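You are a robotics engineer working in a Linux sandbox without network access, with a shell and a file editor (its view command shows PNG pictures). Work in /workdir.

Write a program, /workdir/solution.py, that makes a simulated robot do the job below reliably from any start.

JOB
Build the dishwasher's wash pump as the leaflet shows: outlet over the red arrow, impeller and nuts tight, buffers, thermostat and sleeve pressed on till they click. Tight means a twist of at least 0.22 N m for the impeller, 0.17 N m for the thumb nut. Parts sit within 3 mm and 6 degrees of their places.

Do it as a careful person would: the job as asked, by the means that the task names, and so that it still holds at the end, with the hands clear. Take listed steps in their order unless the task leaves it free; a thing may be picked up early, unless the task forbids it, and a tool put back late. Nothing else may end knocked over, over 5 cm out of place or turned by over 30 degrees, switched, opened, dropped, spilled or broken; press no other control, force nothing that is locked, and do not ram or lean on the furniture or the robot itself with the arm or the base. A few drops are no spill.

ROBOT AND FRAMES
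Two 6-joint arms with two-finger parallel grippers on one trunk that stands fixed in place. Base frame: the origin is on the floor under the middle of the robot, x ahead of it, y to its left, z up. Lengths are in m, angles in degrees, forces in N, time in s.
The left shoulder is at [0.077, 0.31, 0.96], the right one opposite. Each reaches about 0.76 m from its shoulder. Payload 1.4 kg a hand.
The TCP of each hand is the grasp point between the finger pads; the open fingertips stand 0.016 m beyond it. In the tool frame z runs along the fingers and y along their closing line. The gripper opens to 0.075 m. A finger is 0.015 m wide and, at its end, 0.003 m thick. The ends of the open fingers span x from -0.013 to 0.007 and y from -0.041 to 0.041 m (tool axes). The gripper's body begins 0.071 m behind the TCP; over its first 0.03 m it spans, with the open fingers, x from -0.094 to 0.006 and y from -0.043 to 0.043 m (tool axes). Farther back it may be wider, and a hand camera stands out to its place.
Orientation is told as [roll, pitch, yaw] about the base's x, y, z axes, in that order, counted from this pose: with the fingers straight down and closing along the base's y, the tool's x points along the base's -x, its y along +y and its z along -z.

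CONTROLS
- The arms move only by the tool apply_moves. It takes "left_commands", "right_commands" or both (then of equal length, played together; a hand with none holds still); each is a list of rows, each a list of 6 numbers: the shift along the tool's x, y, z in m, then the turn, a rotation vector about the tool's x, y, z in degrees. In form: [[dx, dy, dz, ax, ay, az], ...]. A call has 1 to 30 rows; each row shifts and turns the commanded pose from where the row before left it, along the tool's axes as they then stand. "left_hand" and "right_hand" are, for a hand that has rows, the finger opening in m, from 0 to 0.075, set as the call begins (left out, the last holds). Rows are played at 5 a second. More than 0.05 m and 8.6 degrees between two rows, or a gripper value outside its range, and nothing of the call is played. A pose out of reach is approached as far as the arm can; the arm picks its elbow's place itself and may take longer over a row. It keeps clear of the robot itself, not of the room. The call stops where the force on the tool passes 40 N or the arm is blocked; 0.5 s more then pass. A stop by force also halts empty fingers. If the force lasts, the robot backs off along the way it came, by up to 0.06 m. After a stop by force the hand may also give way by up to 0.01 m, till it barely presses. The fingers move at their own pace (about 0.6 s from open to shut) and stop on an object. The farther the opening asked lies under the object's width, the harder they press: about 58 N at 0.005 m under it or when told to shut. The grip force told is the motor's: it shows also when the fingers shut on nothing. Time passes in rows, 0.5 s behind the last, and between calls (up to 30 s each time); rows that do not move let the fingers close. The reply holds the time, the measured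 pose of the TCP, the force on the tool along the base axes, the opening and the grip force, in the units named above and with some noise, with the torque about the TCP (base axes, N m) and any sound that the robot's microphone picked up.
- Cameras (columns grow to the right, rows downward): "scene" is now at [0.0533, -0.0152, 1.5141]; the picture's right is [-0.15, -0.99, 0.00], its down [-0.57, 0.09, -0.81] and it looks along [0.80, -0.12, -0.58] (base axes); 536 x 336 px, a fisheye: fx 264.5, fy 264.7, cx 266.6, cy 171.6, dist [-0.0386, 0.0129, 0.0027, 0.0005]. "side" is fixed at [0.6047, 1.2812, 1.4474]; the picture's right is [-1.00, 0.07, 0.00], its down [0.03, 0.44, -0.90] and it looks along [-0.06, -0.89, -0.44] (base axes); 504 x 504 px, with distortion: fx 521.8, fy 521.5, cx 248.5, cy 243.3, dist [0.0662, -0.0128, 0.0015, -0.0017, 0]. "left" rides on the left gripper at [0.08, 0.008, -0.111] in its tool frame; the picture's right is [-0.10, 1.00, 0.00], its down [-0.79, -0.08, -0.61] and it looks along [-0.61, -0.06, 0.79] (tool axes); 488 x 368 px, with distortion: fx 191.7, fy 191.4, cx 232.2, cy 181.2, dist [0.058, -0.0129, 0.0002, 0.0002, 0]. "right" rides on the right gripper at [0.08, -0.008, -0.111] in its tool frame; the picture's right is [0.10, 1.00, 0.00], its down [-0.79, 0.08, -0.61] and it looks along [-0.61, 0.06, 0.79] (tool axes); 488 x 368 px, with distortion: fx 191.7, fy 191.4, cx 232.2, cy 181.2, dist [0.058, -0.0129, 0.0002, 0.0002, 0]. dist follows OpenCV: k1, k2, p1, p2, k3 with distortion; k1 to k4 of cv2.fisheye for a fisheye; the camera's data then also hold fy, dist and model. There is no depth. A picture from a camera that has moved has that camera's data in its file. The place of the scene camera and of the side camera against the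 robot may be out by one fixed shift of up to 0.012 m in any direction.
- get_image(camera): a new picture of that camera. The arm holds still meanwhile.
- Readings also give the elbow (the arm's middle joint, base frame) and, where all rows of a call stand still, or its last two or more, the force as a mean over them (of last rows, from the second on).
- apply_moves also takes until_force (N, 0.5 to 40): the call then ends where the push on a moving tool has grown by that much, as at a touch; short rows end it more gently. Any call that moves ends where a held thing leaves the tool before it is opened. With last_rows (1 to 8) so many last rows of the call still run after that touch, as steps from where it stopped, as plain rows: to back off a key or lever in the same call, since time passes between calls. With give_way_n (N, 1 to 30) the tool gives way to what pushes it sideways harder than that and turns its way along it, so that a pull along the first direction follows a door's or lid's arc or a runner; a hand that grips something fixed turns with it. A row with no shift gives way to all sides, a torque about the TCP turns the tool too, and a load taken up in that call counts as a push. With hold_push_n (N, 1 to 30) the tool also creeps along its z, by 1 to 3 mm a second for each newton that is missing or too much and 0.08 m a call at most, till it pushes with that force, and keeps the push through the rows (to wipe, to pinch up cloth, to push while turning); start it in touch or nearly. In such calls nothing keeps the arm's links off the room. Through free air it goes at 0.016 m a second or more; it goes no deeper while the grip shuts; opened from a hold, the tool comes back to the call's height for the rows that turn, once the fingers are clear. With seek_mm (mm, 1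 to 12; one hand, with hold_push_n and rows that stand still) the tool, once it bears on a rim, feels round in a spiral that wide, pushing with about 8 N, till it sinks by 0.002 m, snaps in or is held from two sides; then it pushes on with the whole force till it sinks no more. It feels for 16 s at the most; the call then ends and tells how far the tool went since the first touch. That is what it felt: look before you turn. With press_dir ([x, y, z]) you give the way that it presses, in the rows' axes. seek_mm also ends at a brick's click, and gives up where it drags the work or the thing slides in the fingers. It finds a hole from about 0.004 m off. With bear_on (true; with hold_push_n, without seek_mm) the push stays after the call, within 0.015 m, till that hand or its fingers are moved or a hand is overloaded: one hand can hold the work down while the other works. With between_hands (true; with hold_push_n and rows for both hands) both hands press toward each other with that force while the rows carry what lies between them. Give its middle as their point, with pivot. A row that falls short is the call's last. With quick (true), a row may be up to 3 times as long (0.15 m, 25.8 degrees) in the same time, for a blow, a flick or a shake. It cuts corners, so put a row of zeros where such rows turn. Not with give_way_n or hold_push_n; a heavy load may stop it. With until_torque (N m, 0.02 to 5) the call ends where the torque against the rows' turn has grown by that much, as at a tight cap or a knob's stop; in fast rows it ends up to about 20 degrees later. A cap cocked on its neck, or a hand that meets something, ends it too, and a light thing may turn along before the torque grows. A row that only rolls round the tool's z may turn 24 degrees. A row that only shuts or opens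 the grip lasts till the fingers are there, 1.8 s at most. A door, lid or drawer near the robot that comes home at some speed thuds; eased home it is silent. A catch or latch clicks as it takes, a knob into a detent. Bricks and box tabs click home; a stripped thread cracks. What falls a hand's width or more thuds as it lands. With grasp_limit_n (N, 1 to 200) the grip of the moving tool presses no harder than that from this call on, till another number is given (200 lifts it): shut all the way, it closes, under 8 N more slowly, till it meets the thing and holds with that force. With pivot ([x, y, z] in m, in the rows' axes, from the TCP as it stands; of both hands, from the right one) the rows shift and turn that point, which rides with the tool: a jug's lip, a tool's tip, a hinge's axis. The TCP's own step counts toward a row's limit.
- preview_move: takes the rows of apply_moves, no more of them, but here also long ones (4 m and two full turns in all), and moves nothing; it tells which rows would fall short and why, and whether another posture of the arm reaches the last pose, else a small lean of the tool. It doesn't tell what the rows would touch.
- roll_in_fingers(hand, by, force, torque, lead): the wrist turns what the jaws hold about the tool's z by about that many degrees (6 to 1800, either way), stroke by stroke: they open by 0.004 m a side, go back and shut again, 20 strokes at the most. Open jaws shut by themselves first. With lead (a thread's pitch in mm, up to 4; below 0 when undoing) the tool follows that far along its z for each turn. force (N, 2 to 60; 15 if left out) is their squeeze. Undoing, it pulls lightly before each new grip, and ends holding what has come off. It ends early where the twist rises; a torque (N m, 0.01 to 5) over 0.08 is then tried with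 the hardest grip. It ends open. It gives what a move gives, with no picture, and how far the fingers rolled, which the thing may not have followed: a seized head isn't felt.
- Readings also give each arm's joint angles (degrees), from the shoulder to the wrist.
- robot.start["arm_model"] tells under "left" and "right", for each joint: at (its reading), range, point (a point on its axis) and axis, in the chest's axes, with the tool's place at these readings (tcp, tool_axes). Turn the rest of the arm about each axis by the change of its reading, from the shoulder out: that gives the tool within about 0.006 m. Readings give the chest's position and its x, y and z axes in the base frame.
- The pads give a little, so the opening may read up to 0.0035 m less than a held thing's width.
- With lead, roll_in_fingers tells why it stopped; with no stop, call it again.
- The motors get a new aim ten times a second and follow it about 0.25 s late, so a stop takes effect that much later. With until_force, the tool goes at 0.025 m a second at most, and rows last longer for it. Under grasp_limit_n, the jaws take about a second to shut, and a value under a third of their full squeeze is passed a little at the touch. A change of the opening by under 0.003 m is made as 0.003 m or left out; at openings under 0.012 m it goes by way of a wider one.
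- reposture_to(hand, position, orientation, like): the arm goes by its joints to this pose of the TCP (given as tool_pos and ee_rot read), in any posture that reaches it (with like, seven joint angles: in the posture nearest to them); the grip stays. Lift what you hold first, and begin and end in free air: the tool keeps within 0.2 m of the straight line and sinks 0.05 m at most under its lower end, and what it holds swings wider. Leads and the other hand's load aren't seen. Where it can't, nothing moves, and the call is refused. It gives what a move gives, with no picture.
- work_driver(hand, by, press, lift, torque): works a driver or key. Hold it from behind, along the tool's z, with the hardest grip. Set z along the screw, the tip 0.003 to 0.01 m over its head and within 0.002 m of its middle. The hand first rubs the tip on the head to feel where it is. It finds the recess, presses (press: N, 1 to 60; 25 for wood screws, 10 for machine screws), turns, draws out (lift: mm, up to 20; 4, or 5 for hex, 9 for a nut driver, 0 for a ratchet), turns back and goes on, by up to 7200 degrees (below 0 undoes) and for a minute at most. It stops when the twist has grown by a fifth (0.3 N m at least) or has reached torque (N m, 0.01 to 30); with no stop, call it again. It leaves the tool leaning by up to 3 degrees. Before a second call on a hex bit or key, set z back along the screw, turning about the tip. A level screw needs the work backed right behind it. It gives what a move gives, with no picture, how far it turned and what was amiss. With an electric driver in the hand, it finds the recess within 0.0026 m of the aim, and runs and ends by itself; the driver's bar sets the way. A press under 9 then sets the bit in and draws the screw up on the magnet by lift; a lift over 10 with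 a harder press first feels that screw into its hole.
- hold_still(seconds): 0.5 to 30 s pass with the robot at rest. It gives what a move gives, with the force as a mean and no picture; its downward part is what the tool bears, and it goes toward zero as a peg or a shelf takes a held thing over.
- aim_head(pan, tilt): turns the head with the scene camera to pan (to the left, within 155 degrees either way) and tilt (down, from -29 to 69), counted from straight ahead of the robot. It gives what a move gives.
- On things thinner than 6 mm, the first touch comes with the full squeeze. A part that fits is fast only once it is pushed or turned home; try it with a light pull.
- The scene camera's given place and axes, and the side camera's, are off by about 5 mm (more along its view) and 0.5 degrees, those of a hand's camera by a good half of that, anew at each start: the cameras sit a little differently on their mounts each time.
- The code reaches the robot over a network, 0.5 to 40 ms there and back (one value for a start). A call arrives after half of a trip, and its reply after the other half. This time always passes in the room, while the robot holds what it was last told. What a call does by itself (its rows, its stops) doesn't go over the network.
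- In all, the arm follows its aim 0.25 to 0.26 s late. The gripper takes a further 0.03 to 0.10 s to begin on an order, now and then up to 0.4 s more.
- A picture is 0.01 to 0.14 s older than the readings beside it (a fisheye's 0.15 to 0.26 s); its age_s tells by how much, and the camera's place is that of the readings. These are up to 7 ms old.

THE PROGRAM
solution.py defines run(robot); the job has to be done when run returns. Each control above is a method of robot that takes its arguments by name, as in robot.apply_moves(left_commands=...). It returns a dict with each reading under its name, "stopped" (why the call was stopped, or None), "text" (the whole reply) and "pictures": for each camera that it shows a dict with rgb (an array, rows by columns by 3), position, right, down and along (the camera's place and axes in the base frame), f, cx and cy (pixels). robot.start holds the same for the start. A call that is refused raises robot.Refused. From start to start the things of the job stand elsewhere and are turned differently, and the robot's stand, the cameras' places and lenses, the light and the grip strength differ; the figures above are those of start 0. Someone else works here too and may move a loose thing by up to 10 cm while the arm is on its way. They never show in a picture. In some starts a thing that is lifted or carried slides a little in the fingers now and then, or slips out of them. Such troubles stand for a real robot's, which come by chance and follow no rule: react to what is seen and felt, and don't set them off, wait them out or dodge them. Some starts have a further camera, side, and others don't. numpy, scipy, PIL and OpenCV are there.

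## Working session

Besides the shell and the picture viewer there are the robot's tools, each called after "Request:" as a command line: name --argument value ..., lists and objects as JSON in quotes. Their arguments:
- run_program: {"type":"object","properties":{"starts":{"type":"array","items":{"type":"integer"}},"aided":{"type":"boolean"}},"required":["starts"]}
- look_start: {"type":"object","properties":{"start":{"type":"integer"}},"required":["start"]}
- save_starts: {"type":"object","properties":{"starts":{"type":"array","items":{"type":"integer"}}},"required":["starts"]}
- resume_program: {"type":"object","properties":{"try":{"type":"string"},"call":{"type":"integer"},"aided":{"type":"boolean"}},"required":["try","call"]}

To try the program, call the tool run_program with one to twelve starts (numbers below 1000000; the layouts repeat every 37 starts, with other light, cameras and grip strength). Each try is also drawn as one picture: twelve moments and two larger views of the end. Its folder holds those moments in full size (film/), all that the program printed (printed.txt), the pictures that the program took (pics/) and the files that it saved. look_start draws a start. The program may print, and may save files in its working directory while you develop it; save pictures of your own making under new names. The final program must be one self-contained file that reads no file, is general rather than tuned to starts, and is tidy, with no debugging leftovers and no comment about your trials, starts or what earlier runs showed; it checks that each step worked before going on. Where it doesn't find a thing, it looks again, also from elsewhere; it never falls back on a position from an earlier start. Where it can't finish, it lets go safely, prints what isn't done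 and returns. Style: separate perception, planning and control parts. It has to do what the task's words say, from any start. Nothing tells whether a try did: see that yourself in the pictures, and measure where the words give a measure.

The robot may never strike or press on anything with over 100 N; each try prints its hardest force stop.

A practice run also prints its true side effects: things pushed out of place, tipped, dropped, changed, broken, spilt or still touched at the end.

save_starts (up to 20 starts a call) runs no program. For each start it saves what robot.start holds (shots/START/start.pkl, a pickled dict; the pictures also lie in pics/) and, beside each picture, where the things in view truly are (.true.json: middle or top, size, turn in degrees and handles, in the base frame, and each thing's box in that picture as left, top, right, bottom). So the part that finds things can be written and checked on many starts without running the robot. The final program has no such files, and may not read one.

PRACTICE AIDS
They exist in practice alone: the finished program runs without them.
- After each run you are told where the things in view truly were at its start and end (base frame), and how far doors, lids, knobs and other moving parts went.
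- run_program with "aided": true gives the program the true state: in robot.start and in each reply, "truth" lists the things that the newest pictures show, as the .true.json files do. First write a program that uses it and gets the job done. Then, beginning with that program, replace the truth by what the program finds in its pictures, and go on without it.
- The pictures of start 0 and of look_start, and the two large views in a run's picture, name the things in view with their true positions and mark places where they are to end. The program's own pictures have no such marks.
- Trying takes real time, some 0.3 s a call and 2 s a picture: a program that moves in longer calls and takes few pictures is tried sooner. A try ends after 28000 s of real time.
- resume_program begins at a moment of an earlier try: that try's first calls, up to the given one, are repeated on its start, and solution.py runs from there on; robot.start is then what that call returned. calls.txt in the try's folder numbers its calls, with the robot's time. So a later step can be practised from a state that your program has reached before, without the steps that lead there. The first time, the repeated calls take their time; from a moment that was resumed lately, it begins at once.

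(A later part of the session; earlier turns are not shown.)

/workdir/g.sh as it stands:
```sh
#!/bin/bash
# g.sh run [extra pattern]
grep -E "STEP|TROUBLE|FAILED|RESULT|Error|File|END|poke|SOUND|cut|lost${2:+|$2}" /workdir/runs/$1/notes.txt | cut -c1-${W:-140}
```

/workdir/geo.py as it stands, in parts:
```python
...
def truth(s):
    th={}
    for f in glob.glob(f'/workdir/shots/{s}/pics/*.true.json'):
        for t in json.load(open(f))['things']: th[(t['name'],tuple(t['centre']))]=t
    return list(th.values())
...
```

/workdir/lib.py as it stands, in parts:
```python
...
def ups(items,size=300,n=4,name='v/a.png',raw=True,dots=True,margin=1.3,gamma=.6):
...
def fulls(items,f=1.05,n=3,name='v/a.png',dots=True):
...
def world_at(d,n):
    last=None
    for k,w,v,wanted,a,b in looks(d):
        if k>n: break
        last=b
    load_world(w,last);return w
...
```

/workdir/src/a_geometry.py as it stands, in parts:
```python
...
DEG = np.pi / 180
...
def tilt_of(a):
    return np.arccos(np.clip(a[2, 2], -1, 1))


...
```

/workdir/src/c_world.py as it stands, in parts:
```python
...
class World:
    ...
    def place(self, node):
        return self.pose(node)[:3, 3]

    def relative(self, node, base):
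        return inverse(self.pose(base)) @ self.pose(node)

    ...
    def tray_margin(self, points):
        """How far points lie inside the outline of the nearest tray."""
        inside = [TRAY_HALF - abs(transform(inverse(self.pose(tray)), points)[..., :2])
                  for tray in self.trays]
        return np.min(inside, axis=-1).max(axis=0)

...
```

```bash
cd /workdir && W=190 ./g.sh 017_start59 'plan|examined|search' | uniq -f 2 | head -70
```

```text
  45   66.7 STEP 0 buffer 138.08 18.12
  45   66.7 plan buffer right 15.64 motor lean 36.00
  87  110.6 SOUND heard snap
  96  117.1 RESULT buffer merit 0.66 [ 0.57 -0.5   1.3 ] [-3.25  5.73  0.17] z 9.60 
  96  117.1 STEP 1 buffer 233.31 25.45
  96  117.1 plan buffer right 7.98 motor lean 42.00
 110  141.6 cut None [('right hand out of reach, approached as far as the arm can', 'row 18 (row 18: the arm would meet the other arm; short by 0.013 m and 1.0 degrees)')]
 110  141.6 TROUBLE a move fell short
 112  143.4 cut None [('right hand out of reach, approached as far as the arm can', 'row 1 (row 1: the arm would meet the other arm; short by 0.016 m and 1.0 degrees)')]
 112  143.4 TROUBLE a move fell short
 114  144.5 cut None [('right hand out of reach, approached as far as the arm can', 'row 1 (row 1: the arm would meet the other arm; short by 0.007 m and 0.0 degrees)')]
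 114  144.5 TROUBLE a move fell short
 116  145.6 cut None [('right hand out of reach, approached as far as the arm can', 'row 1 (row 1: the arm would meet the other arm; short by 0.006 m and 1.0 degrees)')]
 116  145.6 TROUBLE a move fell short
 118  146.7 cut None [('right hand out of reach, approached as far as the arm can', 'row 1 (row 1: the arm would meet the other arm; short by 0.006 m and 1.0 degrees)')]
 118  146.7 TROUBLE a move fell short
 120  147.8 cut None [('right hand out of reach, approached as far as the arm can', 'row 1 (row 1: the arm would meet the other arm; short by 0.007 m and 1.0 degrees)')]
 120  147.8 TROUBLE a move fell short
 122  149.0 cut None [('right hand out of reach, approached as far as the arm can', 'row 1 (row 1: the arm would meet the other arm; short by 0.007 m and 1.0 degrees)')]
 122  149.0 TROUBLE a move fell short
 124  150.1 cut None [('right hand out of reach, approached as far as the arm can', 'row 1 (row 1: the arm would meet the other arm; short by 0.007 m and 1.0 degrees)')]
 124  150.1 TROUBLE a move fell short
 126  151.2 cut None [('right hand out of reach, approached as far as the arm can', 'row 1 (row 1: the arm would meet the other arm; short by 0.007 m and 1.0 degrees)')]
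 126  151.2 TROUBLE a move fell short
 128  152.3 cut None [('right hand out of reach, approached as far as the arm can', 'row 1 (row 1: the arm would meet the other arm; short by 0.007 m and 1.0 degrees)')]
 128  152.3 TROUBLE a move fell short
 130  153.5 cut None [('right hand out of reach, approached as far as the arm can', 'row 1 (row 1: the arm would meet the other arm; short by 0.006 m and 1.0 degrees)')]
 130  153.5 TROUBLE a move fell short
 132  154.6 cut None [('right hand out of reach, approached as far as the arm can', 'row 1 (row 1: the arm would meet the other arm; short by 0.006 m and 1.0 degrees)')]
 132  154.6 TROUBLE a move fell short
 132  154.6 FAILED 1 a move fell short
 134  155.7 cut None [('right hand out of reach, approached as far as the arm can', 'row 1 (row 1: the arm would meet the other arm; short by 0.007 m and 1.0 degrees)')]
 138  157.9 cut None [('right hand out of reach, approached as far as the arm can', 'row 1 (row 1: the arm would meet the other arm; short by 0.006 m and 1.0 degrees)')]
 163  192.3 STEP 2 capacitor 361.96 33.61
 163  192.3 plan capacitor left 16.20 motor lean 29.00
 203  236.5 RESULT capacitor merit 0.50 [-0.2   0.   -0.61] [-0.15 -0.79  0.  ] z 7.69 
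 203  236.5 STEP 3 slinger 436.97 40.01
 203  236.5 plan slinger left 18.56 motor lean 15.00
 254  292.2 RESULT slinger merit 0.60 [-0.39 -0.17 -0.43] [ 0.25  0.91 -0.  ] z 51.57 
 254  292.2 STEP 4 seal plate 551.45 45.75
 254  292.2 plan seal plate left 15.22 motor lean 29.00
 293  332.4 RESULT seal plate merit 0.62 [ 0.23 -0.4   1.15] [ 0.03 -0.22  0.  ] z 63.15 
 293  332.4 STEP 5 seal seat 639.46 51.01
 293  332.4 plan seal seat left 16.64 motor lean 15.00
 340  380.4 RESULT seal seat merit 0.55 [ 0.87 -2.18  0.59] [5.8  2.73 0.07] z 67.09 
 340  380.4 STEP 6 spring seal 749.17 57.17
 340  380.4 plan spring seal left 18.80 motor lean 15.00
 395  439.5 RESULT spring seal merit 0.69 [ 0.12 -0.24  0.47] [-2.77  0.51  0.03] z 78.97 
 395  439.5 STEP 7 impeller 893.46 63.92
 395  439.5 plan impeller left 20.25 motor lean 15.00
 455  525.7 RESULT impeller merit 0.61 [ 0.02 -0.06  0.44] [ 0.06 -0.07 -0.  ] z 92.94 
 455  525.7 STEP 8 gasket 1171.58 72.54
 455  525.7 plan gasket left 14.18 seal plate lean 22.00
 493  561.8 RESULT gasket merit 0.70 [-0.4   0.05  5.83] [3.76 0.73 0.05] z 72.84 
 493  561.8 poke gasket left lean 15.36
 502  576.1 lost nut 0.20
 518  591.3 RESULT gasket merit 0.71 [-1.   -0.03  3.35] [-3.69  1.98  0.06] z 70.36 
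 518  591.3 poke gasket left lean 15.13
 541  616.2 RESULT gasket merit 0.62 [-0.96  0.65  2.02] [ 1.48  1.64 -0.01] z 69.04 
 541  616.2 STEP 9 heater tube 1373.09 89.62
 541  616.2 plan heater tube left 18.82 seal plate lean 15.00
 588  659.6 RESULT heater tube merit 0.70 [-0.11 -0.06  0.02] [-0.59  0.23  0.  ] z 67.04 
 588  659.6 STEP 10 guide ring 1458.43 96.81
 588  659.6 plan guide ring left 15.86 heater tube lean 15.00
 632  699.9 RESULT guide ring merit 0.68 [ 0.27 -0.81 -0.68] [0.69 0.06 0.01] z 88.85 
 632  699.9 STEP 11 housing 1546.46 103.88
 632  699.9 plan housing right 15.22 motor lean 29.00
 680  753.7 RESULT housing merit 0.47 [0.39 0.17 1.31] [ 0.3  -0.67 -0.03] z 71.81 
 680  753.7 STEP 12 nut 1706.61 109.78
 680  753.7 plan nut left 13.65 motor lean 29.00
```

View /workdir/runs/017_start59/film.png

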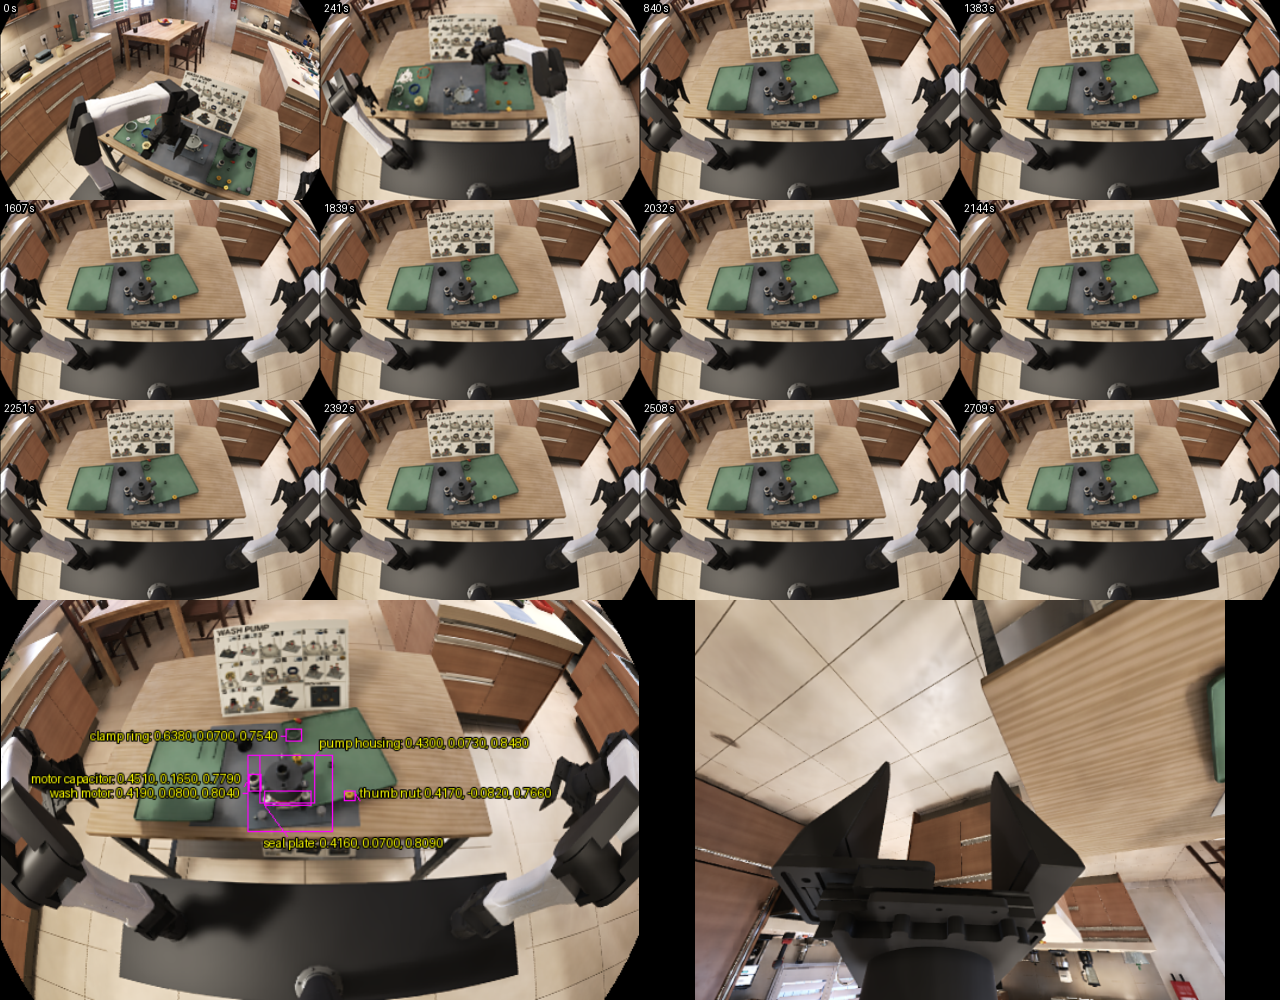

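```bash
cd /workdir && awk '$1>=680 && $1<=720' runs/017_start59/notes.txt | cut -c1-170 | head -60; export OMP_NUM_THREADS=1 OPENBLAS_NUM_THREADS=1; python - <<'E'
from lib import *
fulls([('017_start59',[682,684,686,688,690,691,692,693,694,695,696,697,698,699,700,701])])
E
```

```text
 680  753.7 turns housing [ 0.25 -0.34 -0.18] [ 0.94 -0.29 -0.66]
 680  753.7 look right {housing:0.46}
 680  753.7 RESULT housing merit 0.47 [0.39 0.17 1.31] [ 0.3  -0.67 -0.03] z 71.81 
 680  753.7 STEP 12 nut 1706.61 109.78
 680  753.7 plan nut left 13.65 motor lean 29.00
 683  767.8 look left {nut:0.36}
 685  769.3 look left {nut:0.31}
 686  770.2 creep [-1.41 -0.8  -1.71] dq [ 0.    0.18  0.   -0.09  0.    2.01] miss [-0.08  0.26  0.01 -0.01  0.12  0.07] [-0.77  0.59 -2.39]
 687  771.0 creep [ 0.75 -0.66  2.36] dq [ 0.   -0.27  0.    0.    0.   -0.38] miss [ 0.02  0.11  0.1   0.02  0.11 -0.4 ] [ 0.1   1.46 -1.36]
 688  771.7 creep [-0.02 -1.62  1.77] dq [ 0.   -0.19  0.   -0.14  0.    1.06] miss [-0.03  0.26 -0.01  0.05 -0.04  0.06] [-0.89  0.69 -2.41]
 690  773.6 creep [-1.11  2.89 -7.18] dq [ 0.    0.8   0.    0.    0.   -0.65] miss [ 0.05 -0.6  -0.1   0.29 -0.07  0.35] [ 0.73 -1.4   5.51]
 691  774.5 creep [ -1.32   1.5  -10.37] dq [ 0.    0.    2.49 -2.75  0.    0.54] miss [ 0.04  0.75 -0.88  0.73 -0.01 -0.02] [-0.19  0.98 -3.02]
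 692  775.3 creep [ 1.04 -2.48  8.08] dq [ 0.   -0.99  0.2   0.    0.    0.43] miss [-0.06  0.69  0.02 -0.38  0.01  0.08] [-0.95  0.64 -6.11]
 693  776.0 creep [ 1.75  0.16 10.67] dq [ 0.   -1.64  0.91  0.    0.54  0.  ] miss [ 0.02  0.62 -0.32 -0.2   0.08  0.12] [ 0.56 -0.11 -3.91]
 693  776.0 at grip nut [-1.3   0.02 -0.99] [ 1.2   0.21 -2.46]
 694  777.1 gripped nut 23.40 57.70
 695  778.3 astray left [-0.1  -3.35  0.11 -0.6   0.56 -0.59]
 698  780.0 lost nut 0.26
 698  780.0 look left {nut:0.36}
 698  780.0 in hand [ 1.13 -0.1   0.73] [1.28 3.72 1.44]
 699  785.4 cut stopped in row 13 (left hand): the held thing left the tool; the commanded pose is now the measured one []
 700  786.2 TROUBLE stopped in row 13 (left hand): the held thing left the tool; the commanded pose is now the measured one
 703  789.9 look left {}
 703  789.9 on seat nut 0.12
 703  789.9 search nut [[ -0.    -0.    -1.  ]
 707  800.0 plan nut left 13.40 motor lean 29.00
 709  808.1 lost thermostat 0.03
 709  808.1 lost nut 0.07
 709  808.1 look left {nut:0.07}
 710  808.1 lost sleeve 0.07
 710  808.1 lost clamp ring 0.10
 710  808.1 look left {}
 712  814.2 look left {}
 712  814.2 rests nut [(np.float64(0.42), 1, -106), (np.float64(0.31), 90, 180), (np.float64(0.24), 90, -9), (np.float64(0.19), 180, 75)]
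 714  819.6 look left {}
 714  819.6 rests nut [(np.float64(0.73), 90, 176), (np.float64(0.62), 180, 24), (np.float64(0.58), 1, -106), (np.float64(0.52), 90, -9)]
 717  830.2 look right {}
 717  830.2 rests nut [(np.float64(1.02), 90, 167), (np.float64(0.93), 180, 50), (np.float64(0.71), 90, -9), (np.float64(0.68), 1, -106)]
 717  830.2 examined nut [[ -0.97   0.25  -0.  ]
 717  830.2 TROUBLE no hand can bring the nut to its place
```

View /workdir/v/a.png

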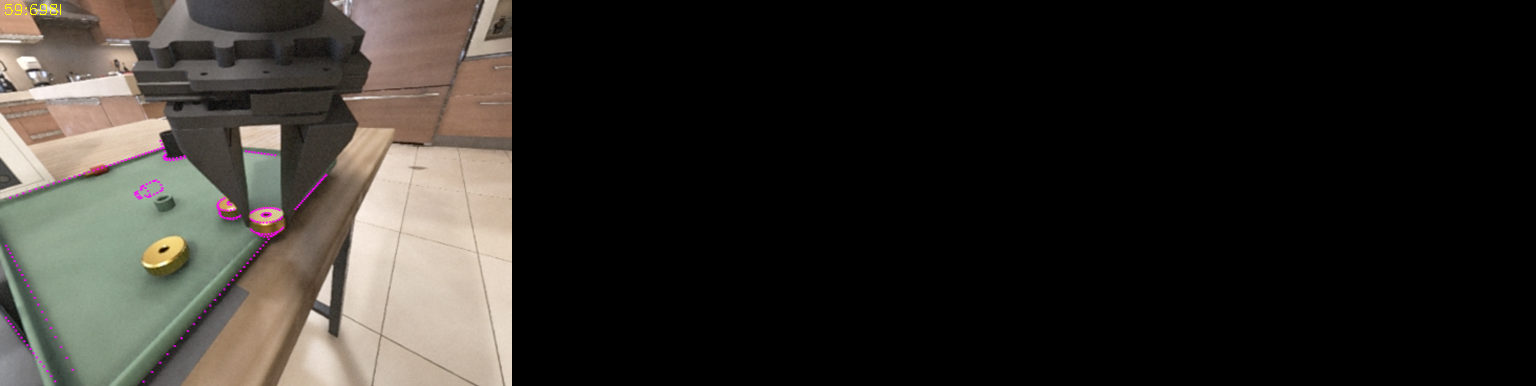

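```bash
cd /workdir && export OMP_NUM_THREADS=1 OPENBLAS_NUM_THREADS=1; python - <<'E'
from lib import *
ups([('017_start59',[683,685,698])],size=260,n=6,margin=3)
for n in (685,):
    w=world_at('017_start59',n)
    for t in w.parts:
        if t.name=='nut' and t.parent: print(w.relative(t,w.trays[1])[:3,3],tilt_of(t.local)/DEG,w.tray_margin(w.place(t)))
for s in range(37):
    T=truth(s);m=[t for t in T if t['name']=='wash motor'][0]
    print(s,[(t['name'][6:9],round(t['foot_top_z'][0]*1000-740),t['tilt']) for t in T if t['name'] in('thumb nut','rubber buffer','thermostat') and (t['tilt']>3 or round(t['foot_top_z'][0]*1000-740) not in (0,4))])
E
sed -n 100,237p src/c_world.py | grep -n -A14 "def support_height\|def tray_margin\|def motor_margin\|def set_over\|def lay"
```

```text
[-157.6    16.24    3.9 ] 8.28216095902864 -0.09721159597012274
[-118.12    9.68    3.11] 0.7792427024238838 39.38354904700651
0 [('sta', 4, 90)]
1 [('sta', 4, 90)]
2 [('sta', 0, 90)]
3 [('sta', 4, 90)]
4 [('sta', 1, 90)]
5 [('sta', 4, 90)]
6 [('sta', 1, 90)]
7 [('sta', 0, 90)]
8 [('sta', 5, 0)]
9 [('sta', 0, 90)]
10 [('sta', 4, 90)]
11 [('sta', 0, 90)]
12 [('sta', 4, 90)]
13 [('sta', 4, 90)]
14 [('sta', 4, 90)]
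15 [('sta', 4, 90)]
16 [('sta', 0, 90)]
17 [('sta', 4, 90)]
18 [('sta', 0, 90)]
19 []
20 [('sta', 4, 90)]
21 [('sta', 0, 90)]
22 [('nut', 4, 7), ('sta', 2, 90)]
23 [('sta', 4, 90)]
24 [('sta', 0, 90)]
25 [('sta', 4, 90)]
26 [('sta', 4, 90)]
27 [('sta', 4, 90)]
28 [('sta', 4, 90)]
29 [('sta', 0, 90)]
30 [('sta', 0, 90)]
31 [('nut', -7, 40), ('sta', 4, 90)]
32 [('sta', 4, 90)]
33 [('sta', 4, 90)]
34 [('sta', 0, 90)]
35 [('sta', 0, 90)]
36 [('sta', 0, 90)]
29:    def lay(self, thing, there, deviation):
30-        """Takes a thing to lie on the bench at this pose in the room."""
31-        self.put(thing, self.bench, inverse(self.pose(self.bench)) @ there, deviation)
32-
33-    def lose(self, thing):
34-        """A thing has fallen, and it isn't known where to."""
35-        thing.parent, thing.fallen, self.known = None, True, {}
36-
37-    def snapshot(self):
38-        return (self.state.copy(), self.covariance.copy(),
39-                [(thing, thing.parent, thing.local) for thing in self.things])
40-
41-    def restore(self, snapshot):
42-        self.state, self.covariance, self.known = snapshot[0].copy(), snapshot[1].copy(), {}
43-        for thing, parent, local in snapshot[2]:
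--
118:    def tray_margin(self, points):
119-        """How far points lie inside the outline of the nearest tray."""
120-        inside = [TRAY_HALF - abs(transform(inverse(self.pose(tray)), points)[..., :2])
121-                  for tray in self.trays]
122-        return np.min(inside, axis=-1).max(axis=0)
123-
124:    def motor_margin(self, points):
125-        """How far points lie inside the outline of the motor's base."""
126-        return np.min(BASE_HALF - abs(transform(inverse(self.pose(self.motor)), points)[..., :2]), axis=-1)
127-
128:    def support_height(self, points):
129-        return TABLE_HEIGHT + np.where(self.motor_margin(points) > 0, BASE_TOP,
130-                                       TRAY_FLOOR * (self.tray_margin(points) > 0))
131-
132:    def set_over(self, thing, there, place):
133-        """A pose shifted so that a part rests on what lies under a place, with its middle over it."""
134-        there = grounded(thing.name, there)
135-        shift = (place - transform(there, thing.shape.middle)) * (1, 1, 0)
136-        return pose(shift + Z * self.support_height(place)) @ there
137-
138-
```

View /workdir/v/a.png

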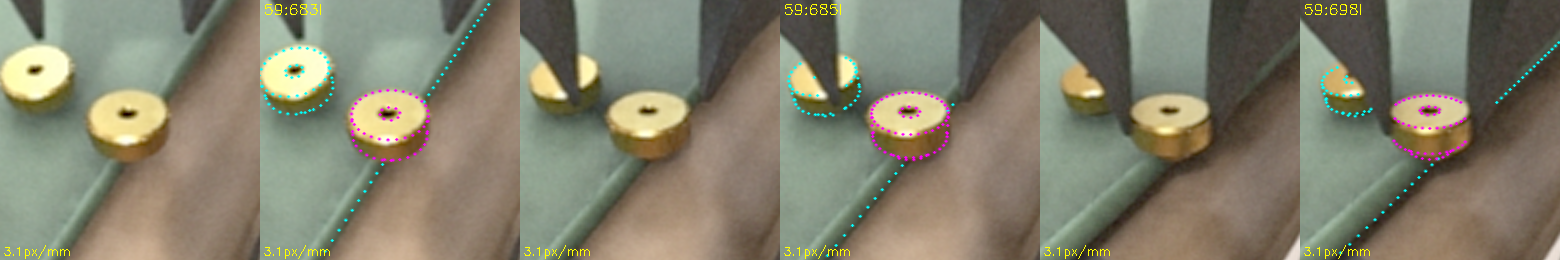

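```bash
cd /workdir && ls runs | tr '\n' ' '; for d in runs/*_start22 runs/*_start31; do echo $d; grep -E "STEP 1[2-4]|astray|TROUBLE|plan nut|gripped nut" $d/notes.txt | grep -v "^.*gripped nut 2[34].* 5[0-9]" | cut -c1-120 | head -14; done;  awk '$1>=882' runs/017_start68/notes.txt | grep -E "STEP|TROUBLE|plan|astray|lost|RESULT|examined|FAILED" | uniq -f 2| cut -c1-140 | head -60
```

```text
003_start1 004_start1 005_start1 006_start1 007_start2 007_start3 008_start11 008_start15 008_start20 008_start22 008_start29 008_start31 008_start33 008_start8 009_start15 009_start2 009_start29 009_start3 010_start15 010_start2 010_start29 010_start3 011_start15 011_start21 011_start3 011_start4 011_start7 012_start15 012_start2 012_start3 012_start7 013_start15 013_start4 013_start9 014_start15 014_start2 014_start3 014_start7 014_start9 015_start15 015_start2 015_start22 015_start7 015_start9 016_start0 016_start11 016_start12 016_start15 016_start2 016_start20 016_start29 016_start3 016_start35 016_start4 016_start7 016_start9 017_start38 017_start43 017_start44 017_start46 017_start47 017_start51 017_start53 017_start57 017_start59 017_start60 017_start68 017_start70 018_start0 018_start15 018_start3 018_start9 runs/008_start22
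runs/015_start22
  39   54.6 TROUBLE stopped in row 2 (left hand): the held thing left the tool; the commanded pose is now the measured o
 136  170.0 TROUBLE a move fell short
 191  236.3 TROUBLE a move fell short
 223  273.1 TROUBLE a move fell short
 232  286.0 TROUBLE the buffer cannot be taken hold of again
 250  306.4 TROUBLE the fingers came down on something
 264  324.1 TROUBLE the fingers came down on something
 290  351.6 TROUBLE a move fell short
 312  378.2 TROUBLE a move fell short
 338  405.9 TROUBLE a move fell short
1001 1105.8 STEP 12 nut 2265.02 122.31
1001 1105.8 plan nut left 14.23 motor lean 29.00
1014 1129.1 TROUBLE stopped in row 13 (left hand): the held thing left the tool; the commanded pose is now the measured 
1019 1136.7 plan nut left 15.44 motor lean 22.00
runs/008_start31
 882 1041.0 RESULT nut merit 0.60 [-0.63  0.13 -0.68] [ 1.09 -4.24  0.04] z 117.32 
 882 1041.0 STEP 13 nut 2648.53 144.28
 882 1041.0 plan nut right 8.12 motor lean 36.00
 886 1047.8 TROUBLE a move fell short
 891 1055.1 plan nut right 6.68 motor lean 42.00
 895 1060.5 lost nut 0.25
 897 1062.2 plan nut right 8.72 motor lean 36.00
 935 1096.2 TROUBLE a move fell short
 957 1112.8 FAILED 13 a move fell short
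 966 1122.4 STEP 14 nut 2835.14 151.68
 966 1122.4 plan nut right 17.74 motor lean 15.00
 976 1135.5 astray right [-0.23 -3.04 -2.46  2.51  0.31 -0.4 ]
 980 1141.2 astray right [-3.59 -2.31 -0.81 -4.05 -8.63  2.37]
 985 1147.8 TROUBLE the nut has shifted in the fingers
 988 1152.2 TROUBLE stopped in row 5 (right hand): the held thing left the tool; the commanded pose is now the measured one
1003 1196.8 TROUBLE the motor is not in sight
1120 1582.3 FAILED 14 the motor is not in sight
1161 1713.5 STEP 15 nut 3934.58 580.09
1165 1721.1 TROUBLE the nut cannot be taken hold of again
1179 1760.0 TROUBLE the motor is not in sight
1309 2174.4 FAILED 15 the motor is not in sight
1350 2308.0 STEP 16 nut 4922.75 1021.11
1350 2308.0 plan nut left 15.96 motor lean 22.00
1351 2315.0 astray left [-0.32  1.92 -3.    0.75 -0.34 -0.14]
1358 2319.6 plan nut left 15.94 motor lean 22.00
1364 2326.3 plan nut left 15.91 motor lean 22.00
1370 2332.8 plan nut left 15.92 motor lean 22.00
1388 2353.6 plan nut left 15.93 motor lean 22.00
1394 2360.6 TROUBLE the nut could not be taken up
1407 2401.1 TROUBLE the motor is not in sight
    self.play({side: aims for side, (aims, _) in plans.items()}, **options)grep: runs/008_start22/notes.txt: No such file or directory
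grep: runs/008_start31/notes.txt: No such file or directory
```

View /workdir/runs/017_start68/film.png

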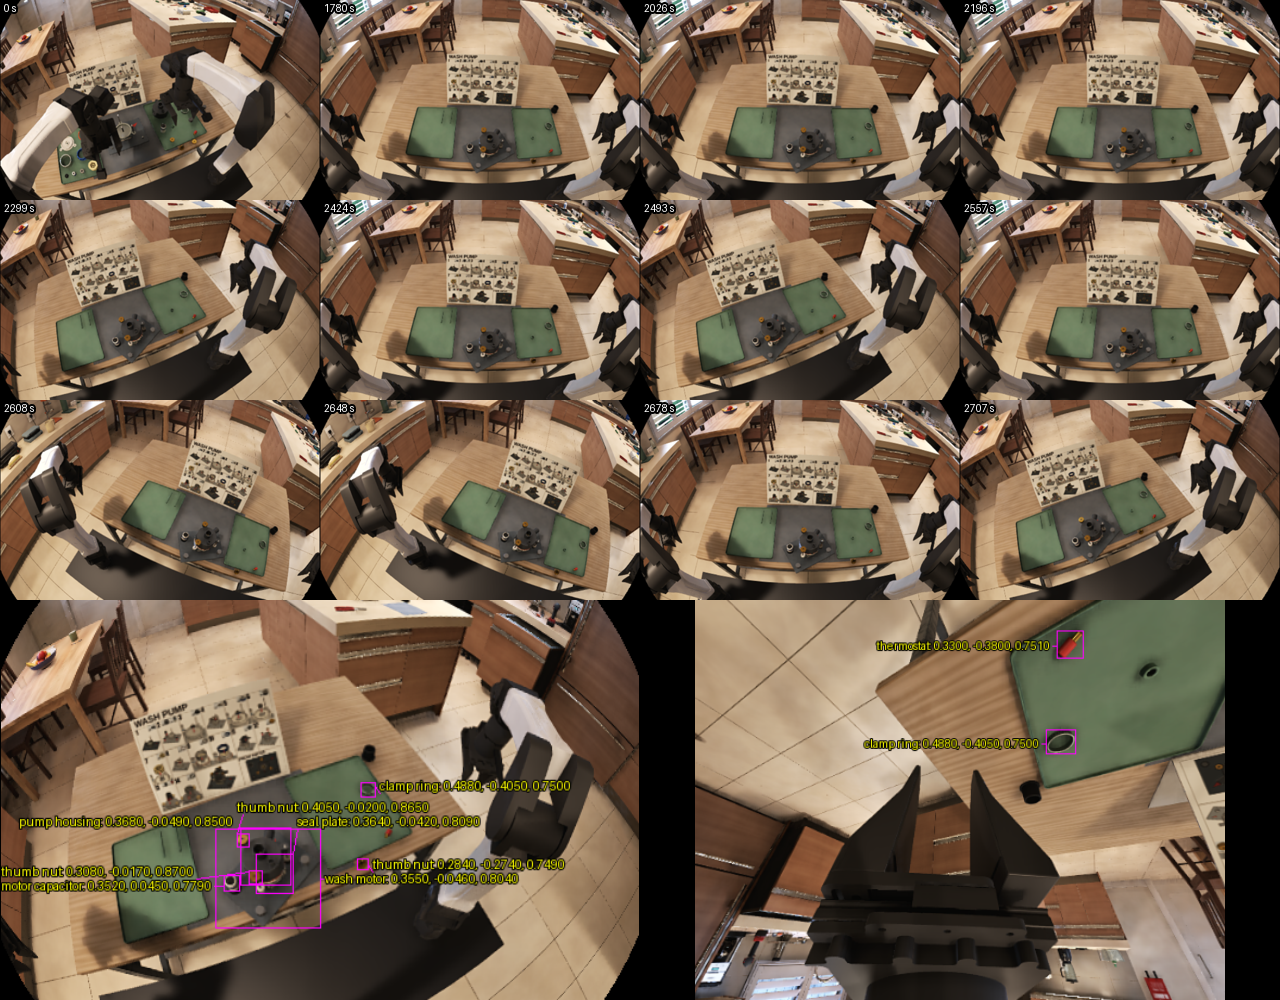

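```bash
cd /workdir && W=150 ./g.sh 017_start51 'plan|examined|search|astray' | grep -v RESULT | uniq -f 2 | head -120
```

```text
  33   59.9 lost buffer 0.09
  55   86.1 STEP 0 buffer 172.20 27.29
  55   86.1 plan buffer right 16.02 motor lean 8.00
  79  111.2 cut None [('right hand out of reach, approached as far as the arm can', 'row 1 (row 1: joint 6 at its end (1 is at the shoulder); short by
  80  111.9 TROUBLE a move fell short
  96  132.6 plan buffer right 16.09 motor lean 8.00
 140  176.9 SOUND heard snap
 149  182.3 STEP 1 buffer 342.29 38.03
 153  189.8 astray right [-0.25 -1.14  3.38 -1.6  -0.18 -0.38]
 160  194.4 plan buffer right 18.65 motor lean 15.00
 198  235.2 SOUND heard snap
 207  240.9 STEP 2 capacitor 455.83 46.16
 207  240.9 plan capacitor right 18.48 motor lean 22.00
 248  282.5 STEP 3 slinger 524.09 52.54
 248  282.5 plan slinger left 19.13 motor lean 15.00
 308  340.3 STEP 4 seal plate 657.98 60.07
 308  340.3 plan seal plate left 18.77 motor lean 15.00
 311  346.3 plan seal plate left 18.92 motor lean 15.00
 353  384.7 STEP 5 seal seat 753.87 69.15
 353  384.7 plan seal seat left 16.86 motor lean 15.00
 402  427.7 STEP 6 spring seal 835.84 75.30
 402  427.7 plan spring seal left 18.97 motor lean 15.00
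 448  472.2 STEP 7 impeller 937.55 82.78
 448  472.2 plan impeller left 20.07 motor lean 15.00
 511  562.4 STEP 8 gasket 1215.50 92.45
 511  562.4 plan gasket left 15.91 seal plate lean 15.00
 551  598.8 poke gasket right lean 16.56
 573  626.3 poke gasket left lean 15.83
 602  661.5 STEP 9 heater tube 1463.15 109.53
 602  661.5 plan heater tube left 19.14 seal plate lean 15.00
 645  701.2 STEP 10 guide ring 1552.09 116.49
 645  701.2 plan guide ring left 16.02 heater tube lean 15.00
 664  719.8 TROUBLE the guide ring sits badly in the fingers
 679  736.7 plan guide ring left 16.19 heater tube lean 15.00
 726  778.8 STEP 11 housing 1695.26 128.59
 726  778.8 plan housing right 18.70 motor lean 15.00
 770  821.2 STEP 12 nut 1794.54 136.01
 770  821.2 plan nut right 17.00 motor lean 22.00
 865  968.9 STEP 13 nut 2436.47 146.03
 865  968.9 plan nut right 14.44 motor lean 15.00
 880  996.2 SOUND heard thud
 881  997.7 TROUBLE the nut slipped out of the fingers
 884 1005.7 search nut [[  -0.71    0.7     0.07]
 888 1015.1 plan nut right 17.91 motor lean 15.00
 890 1019.7 lost nut 0.05
 891 1019.7 lost thermostat 0.03
 891 1019.7 lost clamp ring 0.07
 891 1019.7 lost nut 0.12
 891 1019.7 plan nut right 18.49 motor lean 15.00
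1034 1281.8 TROUBLE the nut does not get tight
1413 2022.6 astray left [ 2.11 -2.59  3.84 -1.93 -0.75 -0.97]
1434 2049.6 astray left [ 1.39  1.49 -0.18 -1.27  4.52  2.07]
1438 2053.5 TROUBLE the fingers did not close on the nut
1550 2281.1 TROUBLE the nut does not get tight
  File "solution.py", line 3022, in run
  File "solution.py", line 2916, in carry_out
  File "solution.py", line 2902, in attempt
  File "solution.py", line 2856, in drive_home
  File "solution.py", line 2595, in screw
  File "solution.py", line 2556, in turn
  File "solution.py", line 1948, in play
  File "solution.py", line 2977, in call
    if s.clock>2700: raise RuntimeError('time is up')
RuntimeError: time is up
1763 2701.3 END 10984.69 231.53
```

```bash
cd /workdir && awk '$1>=865 && $1<=1060' runs/017_start51/notes.txt | grep -v "creep\|^ *[0-9]* *[0-9.]* gripped nut 2[34]" | cut -c1-165 | awk 'NR<70 || NR%6==0' | head -100; grep RESULT runs/017_start51/notes.txt | tail -12 | cut -c1-150
```

```text
 865  968.9 look right {nut:0.63}
 865  968.9 RESULT nut merit 0.63 [-0.84 -0.13  0.28] [ 2.38  0.48 -0.03] z 118.28 
 865  968.9 STEP 13 nut 2436.47 146.03
 865  968.9 plan nut right 14.44 motor lean 15.00
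 867  975.1 look right {nut:0.49}
 869  976.5 look right {nut:0.40}
 876  982.1 at grip nut [ 2.62 -1.39  0.92] [ 0.02  0.67 -0.08]
 877  987.8 gripped nut 26.20 58.90
 879  989.0 look right {nut:0.38}
 879  989.0 in hand [-1.84 -0.14 -0.39] [-0.14  2.32  0.13]
 880  996.2 SOUND heard thud
 881  997.7 TROUBLE the nut slipped out of the fingers
 884 1005.7 look left {}
 884 1005.7 on seat nut 0.11
 884 1005.7 search nut [[  -0.71    0.7     0.07]
 888 1015.1 plan nut right 17.91 motor lean 15.00
 890 1019.7 lost nut 0.05
 890 1019.7 look right {nut:0.05}
 891 1019.7 lost thermostat 0.03
 891 1019.7 lost clamp ring 0.07
 891 1019.7 lost nut 0.12
 891 1019.7 look right {nut:0.51}
 891 1019.7 plan nut right 18.49 motor lean 15.00
 893 1032.0 look right {nut:0.61}
 895 1033.3 look right {nut:0.58}
 898 1036.1 at grip nut [-1.2   0.1   0.82] [0.16 0.69 0.12]
 901 1038.3 look right {nut:0.56}
 901 1038.3 in hand [ 1.11  0.04 -1.05] [-0.27  2.04  0.99]
 903 1043.5 look left {nut:0.24 motor:0.52}
 904 1043.5 look right {nut:0.42 motor:-1.00}
 904 1043.5 brought [-1.74  5.81 -2.42] [ 0.69 -0.56  0.  ] ['0.24', '0.42'] ['0.52', '0.33', '0.27']
 905 1045.2 steer 18.52 h 17.60 [-0.06  2.14] [ 0.48 -0.41  0.  ] [-2.2 -3.5  0.1]
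 906 1045.2 look left {nut:0.30}
 907 1045.2 look right {nut:0.40}
 908 1046.6 steer 15.10 h 13.59 [0.53 0.83] [ 0.52 -0.61  0.  ] [0.3 0.8 1.2]
 909 1047.3 steer 15.10 h 13.54 [-0.62  0.36] [ 0.41  0.   -0.  ] [4.  5.  0.6]
 910 1048.1 steer 15.10 h 13.33 [-0.28 -0.23] [ 0.24 -0.15  0.  ] [2.4 2.8 0.3]
 911 1048.1 look left {nut:0.22}
 912 1048.1 look right {nut:0.38}
 913 1049.3 steer 12.30 h 13.79 [-0.16 -0.71] [ 0.03 -0.08 -0.  ] [4.8 4.9 0.1]
 914 1050.1 steer 12.30 h 10.57 [0.3  0.03] [ 0.2  -0.06 -0.  ] [3.2 2.3 0.6]
 915 1050.8 steer 12.30 h 10.78 [ 0.41 -0.06] [ 0.18 -0.05 -0.  ] [ 1.8  2.  -0.5]
 916 1051.5 steer 12.30 h 10.69 [-0.02  0.04] [ 0.19  0.07 -0.  ] [0.2 0.4 0.1]
 917 1052.6 steer 8.19 h 8.66 [-0.7  -0.56] [-0.12  0.37  0.  ] [ 1.2  2.  -0.9]
 918 1053.5 steer 5.69 h 7.32 [-0.88 -1.1 ] [-0.3   0.54  0.  ] [3.6 3.7 1.2]
 919 1054.4 steer 3.19 h 7.34 [-0.69 -1.23] [-0.49  0.81  0.  ] [2.6 1.1 0.5]
 920 1055.8 wiggle 0 h 6.04 at [ 0.09 -3.96] for [0.96 0.  ] pull 1.20 [-3.36 -1.25  0.12]
 921 1057.1 wiggle 1 h 1.67 at [-1.   -2.18] for [-0.87  0.52] pull 0.10 [0.23 0.12 1.21]
 922 1057.1 look left {nut:0.35}
 923 1057.1 look right {nut:0.34}
 923 1057.1 THREADED nut
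 923 1057.1 down 1.05
 923 1057.1 range -110.00 70.00 lean 17.61
 924 1059.0 tighten 13.75 h -0.28 tq [-0.02, 0.0, 0.06] lag [ 0.35  0.57 -0.26] w 23.80 58.90 
 925 1060.4 tighten 27.50 h -0.15 tq [-0.06, 0.06, 0.04] lag [-0.29  1.26 -0.13] w 23.80 58.30 
 926 1062.3 turn 110.00 h 0.28 tq [0.07, 0.02, -0.01] lag [ 0.83  0.73 -0.23] w 23.80 59.10 
 927 1062.3 look right {nut:0.54}
 930 1069.2 turn 200.00 h -0.24 tq [-0.04, 0.0, 0.05] lag [-0.27  1.74  0.03] w 23.50 58.60 
 931 1071.4 turn 290.00 h -0.04 tq [-0.04, 0.0, -0.01] lag [ 0.11 -0.02 -0.06] w 23.50 59.20 
 934 1078.0 turn 380.00 h 0.55 tq [-0.02, 0.0, 0.0] lag [-1.52  0.57 -0.16] w 23.80 58.90 
 935 1080.2 turn 470.00 h 0.09 tq [0.05, 0.02, 0.03] lag [ 0.15  1.14 -0.16] w 23.80 58.60 
 938 1086.8 turn 560.00 h 0.58 tq [-0.02, 0.02, 0.07] lag [-1.39  0.38 -0.08] w 23.80 58.80 
 939 1088.9 turn 650.00 h -0.13 tq [0.04, -0.03, 0.01] lag [-0.48  0.55 -0.15] w 23.80 59.30 
 940 1088.9 look right {nut:0.54}
 943 1095.8 turn 740.00 h 0.29 tq [-0.04, 0.04, 0.08] lag [-1.36 -0.92 -0.43] w 23.10 59.20 
 944 1098.0 turn 830.00 h -0.87 tq [0.03, 0.03, 0.05] lag [0.08 0.59 0.14] w 23.10 58.70 
 947 1104.4 turn 920.00 h -0.42 tq [-0.04, 0.05, 0.05] lag [-1.46  0.11  0.08] w 23.10 58.80 
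 948 1106.5 turn 1010.00 h -0.02 tq [-0.05, 0.01, 0.01] lag [-0.86 -0.08 -0.09] w 23.10 59.00 
 951 1113.1 turn 1100.00 h 0.87 tq [-0.06, 0.11, 0.02] lag [-0.99 -0.22  0.15] w 23.10 58.90 
 956 1122.2 turn 1280.00 h -0.94 tq [0.03, -0.01, 0.02] lag [-0.44  0.27 -0.06] w 23.10 59.00 
 966 1141.9 look right {nut:0.49}
 978 1168.1 turn 2270.00 h 1.20 tq [0.05, 0.01, 0.04] lag [-0.94  0.92  0.02] w 23.80 58.60 
 990 1192.5 turn 2720.00 h -0.09 tq [-0.04, 0.08, 0.04] lag [-1.18 -0.82  0.06] w 23.30 59.10 
1000 1212.9 turn 3170.00 h 1.61 tq [0.06, 0.02, 0.04] lag [0.05 0.81 0.04] w 23.30 58.80 
1012 1237.1 turn 3620.00 h 0.68 tq [-0.01, 0.02, 0.03] lag [-0.93  1.39  0.13] w 23.50 58.90 
1022 1257.3 turn 4070.00 h 0.34 tq [0.02, 0.03, 0.05] lag [-0.91  1.02  0.16] w 23.50 58.60 
1034 1281.8 turn 4520.00 h 1.48 tq [-0.03, 0.05, 0.01] lag [-1.24  0.25  0.07] w 23.50 59.10 
1049 1305.2 range -90.00 90.00 lean 13.44
1057 1318.7 turn 270.00 h -0.11 tq [0.06, -0.03, 0.09] lag [-1.75 -2.26 -0.44] w 23.50 59.00 
 308  340.3 RESULT slinger merit 0.65 [-0.06 -0.68  0.22] [-0.06  0.35 -0.  ] z 52.22 
 353  384.7 RESULT seal plate merit 0.70 [-0.36 -0.5   0.81] [ 0.   -0.15 -0.02] z 62.81 
 402  427.7 RESULT seal seat merit 0.56 [ 0.33 -0.31  1.07] [-0.58  1.06 -0.  ] z 67.57 
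 448  472.2 RESULT spring seal merit 0.56 [-0.69  0.46  1.51] [-5.59 -1.81  0.15] z 80.01 
 511  562.4 RESULT impeller merit 0.64 [-0.05  0.01  0.96] [-0.22 -0.18  0.  ] z 93.46 
 551  598.8 RESULT gasket merit 0.56 [0.13 0.12 4.02] [ 3.39 -0.19  0.04] z 71.19 
 573  626.3 RESULT gasket merit 0.51 [0.25 0.71 2.4 ] [-2.21  0.59  0.03] z 69.57 
 602  661.5 RESULT gasket merit 0.49 [ 0.39 -0.23  0.95] [ 0.74 -0.08  0.  ] z 68.13 
 645  701.2 RESULT heater tube merit 0.53 [-0.52  0.5   0.29] [-0.13  0.44 -0.  ] z 67.47 
 726  778.8 RESULT guide ring merit 0.62 [-0.08  0.23 -0.82] [ 0.57 -0.7   0.  ] z 89.17 
 770  821.2 RESULT housing merit 0.54 [-0.04  0.21  1.3 ] [-0.03 -0.01 -0.23] z 71.80 
 865  968.9 RESULT nut merit 0.63 [-0.84 -0.13  0.28] [ 2.38  0.48 -0.03] z 118.28 
```

View /workdir/runs/017_start51/film.png

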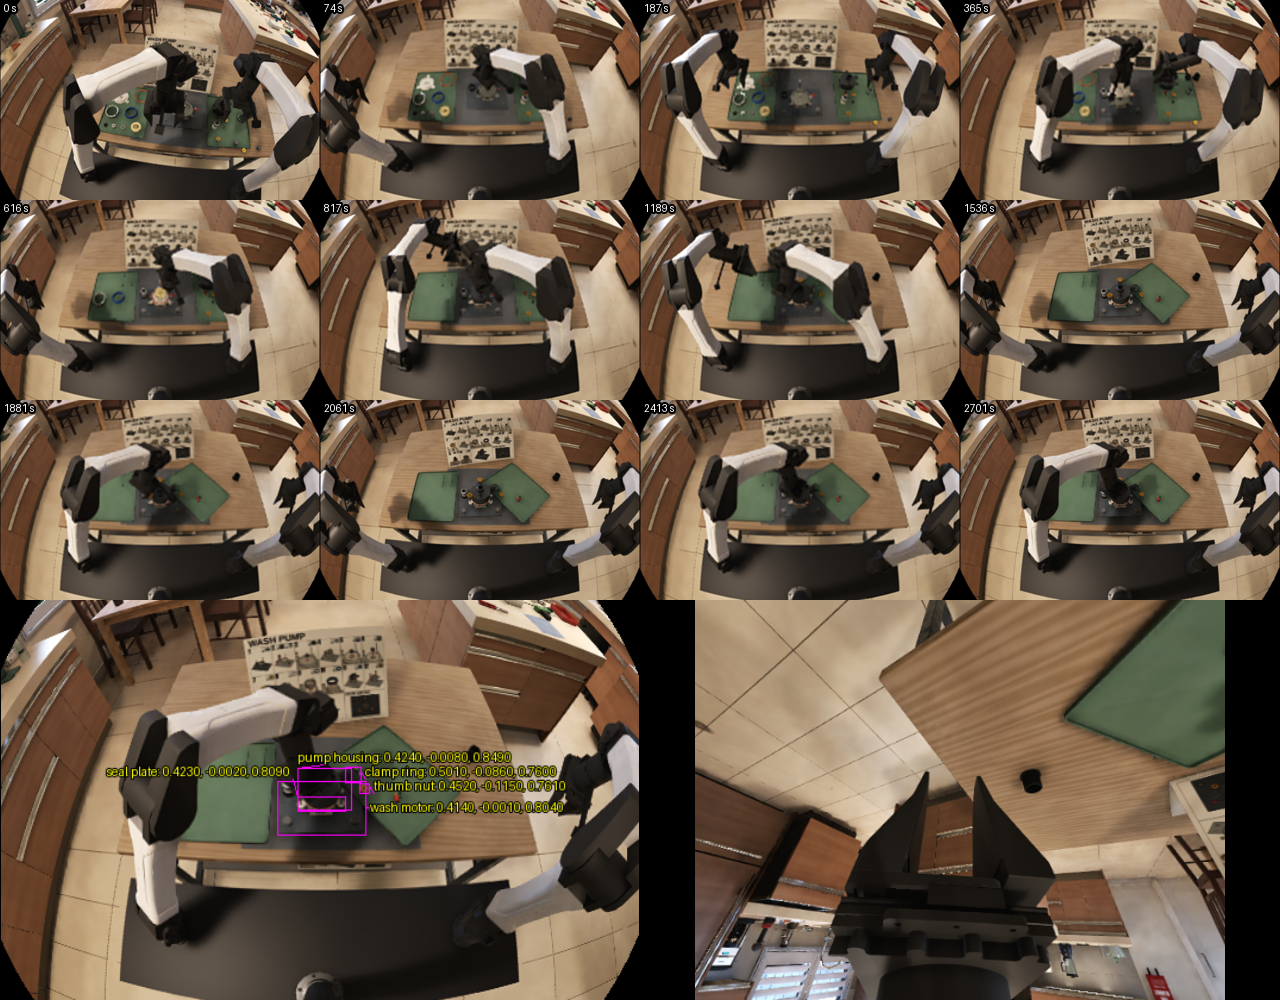

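```bash
cd /workdir && export OMP_NUM_THREADS=1 OPENBLAS_NUM_THREADS=1; grep -E "look" runs/017_start51/notes.txt | awk '$1>1030 && $1<1060' | cut -c1-80 | tr '\n' ';'; python - <<'E'
from lib import *
ups([('017_start51',[867,869,879,903,904,911,922,923,927])],size=250,n=6,margin=2.4)
print([t['name'] for t in truth(22)])
E
```

```text
1031 1274.9 look right {nut:0.57};1043 1299.7 look left {nut:0.62};1045 1301.2 look left {nut:0.64};1053 1309.5 look left {nut:0.52};['wash motor', 'slinger ring', 'seal plate', 'seal seat', 'spring seal', 'housing gasket', 'heater tube', 'guide ring', 'pump housing', 'clamp ring', 'motor capacitor', 'impeller', 'thumb nut', 'thumb nut', 'thumb nut', 'thermostat']
```

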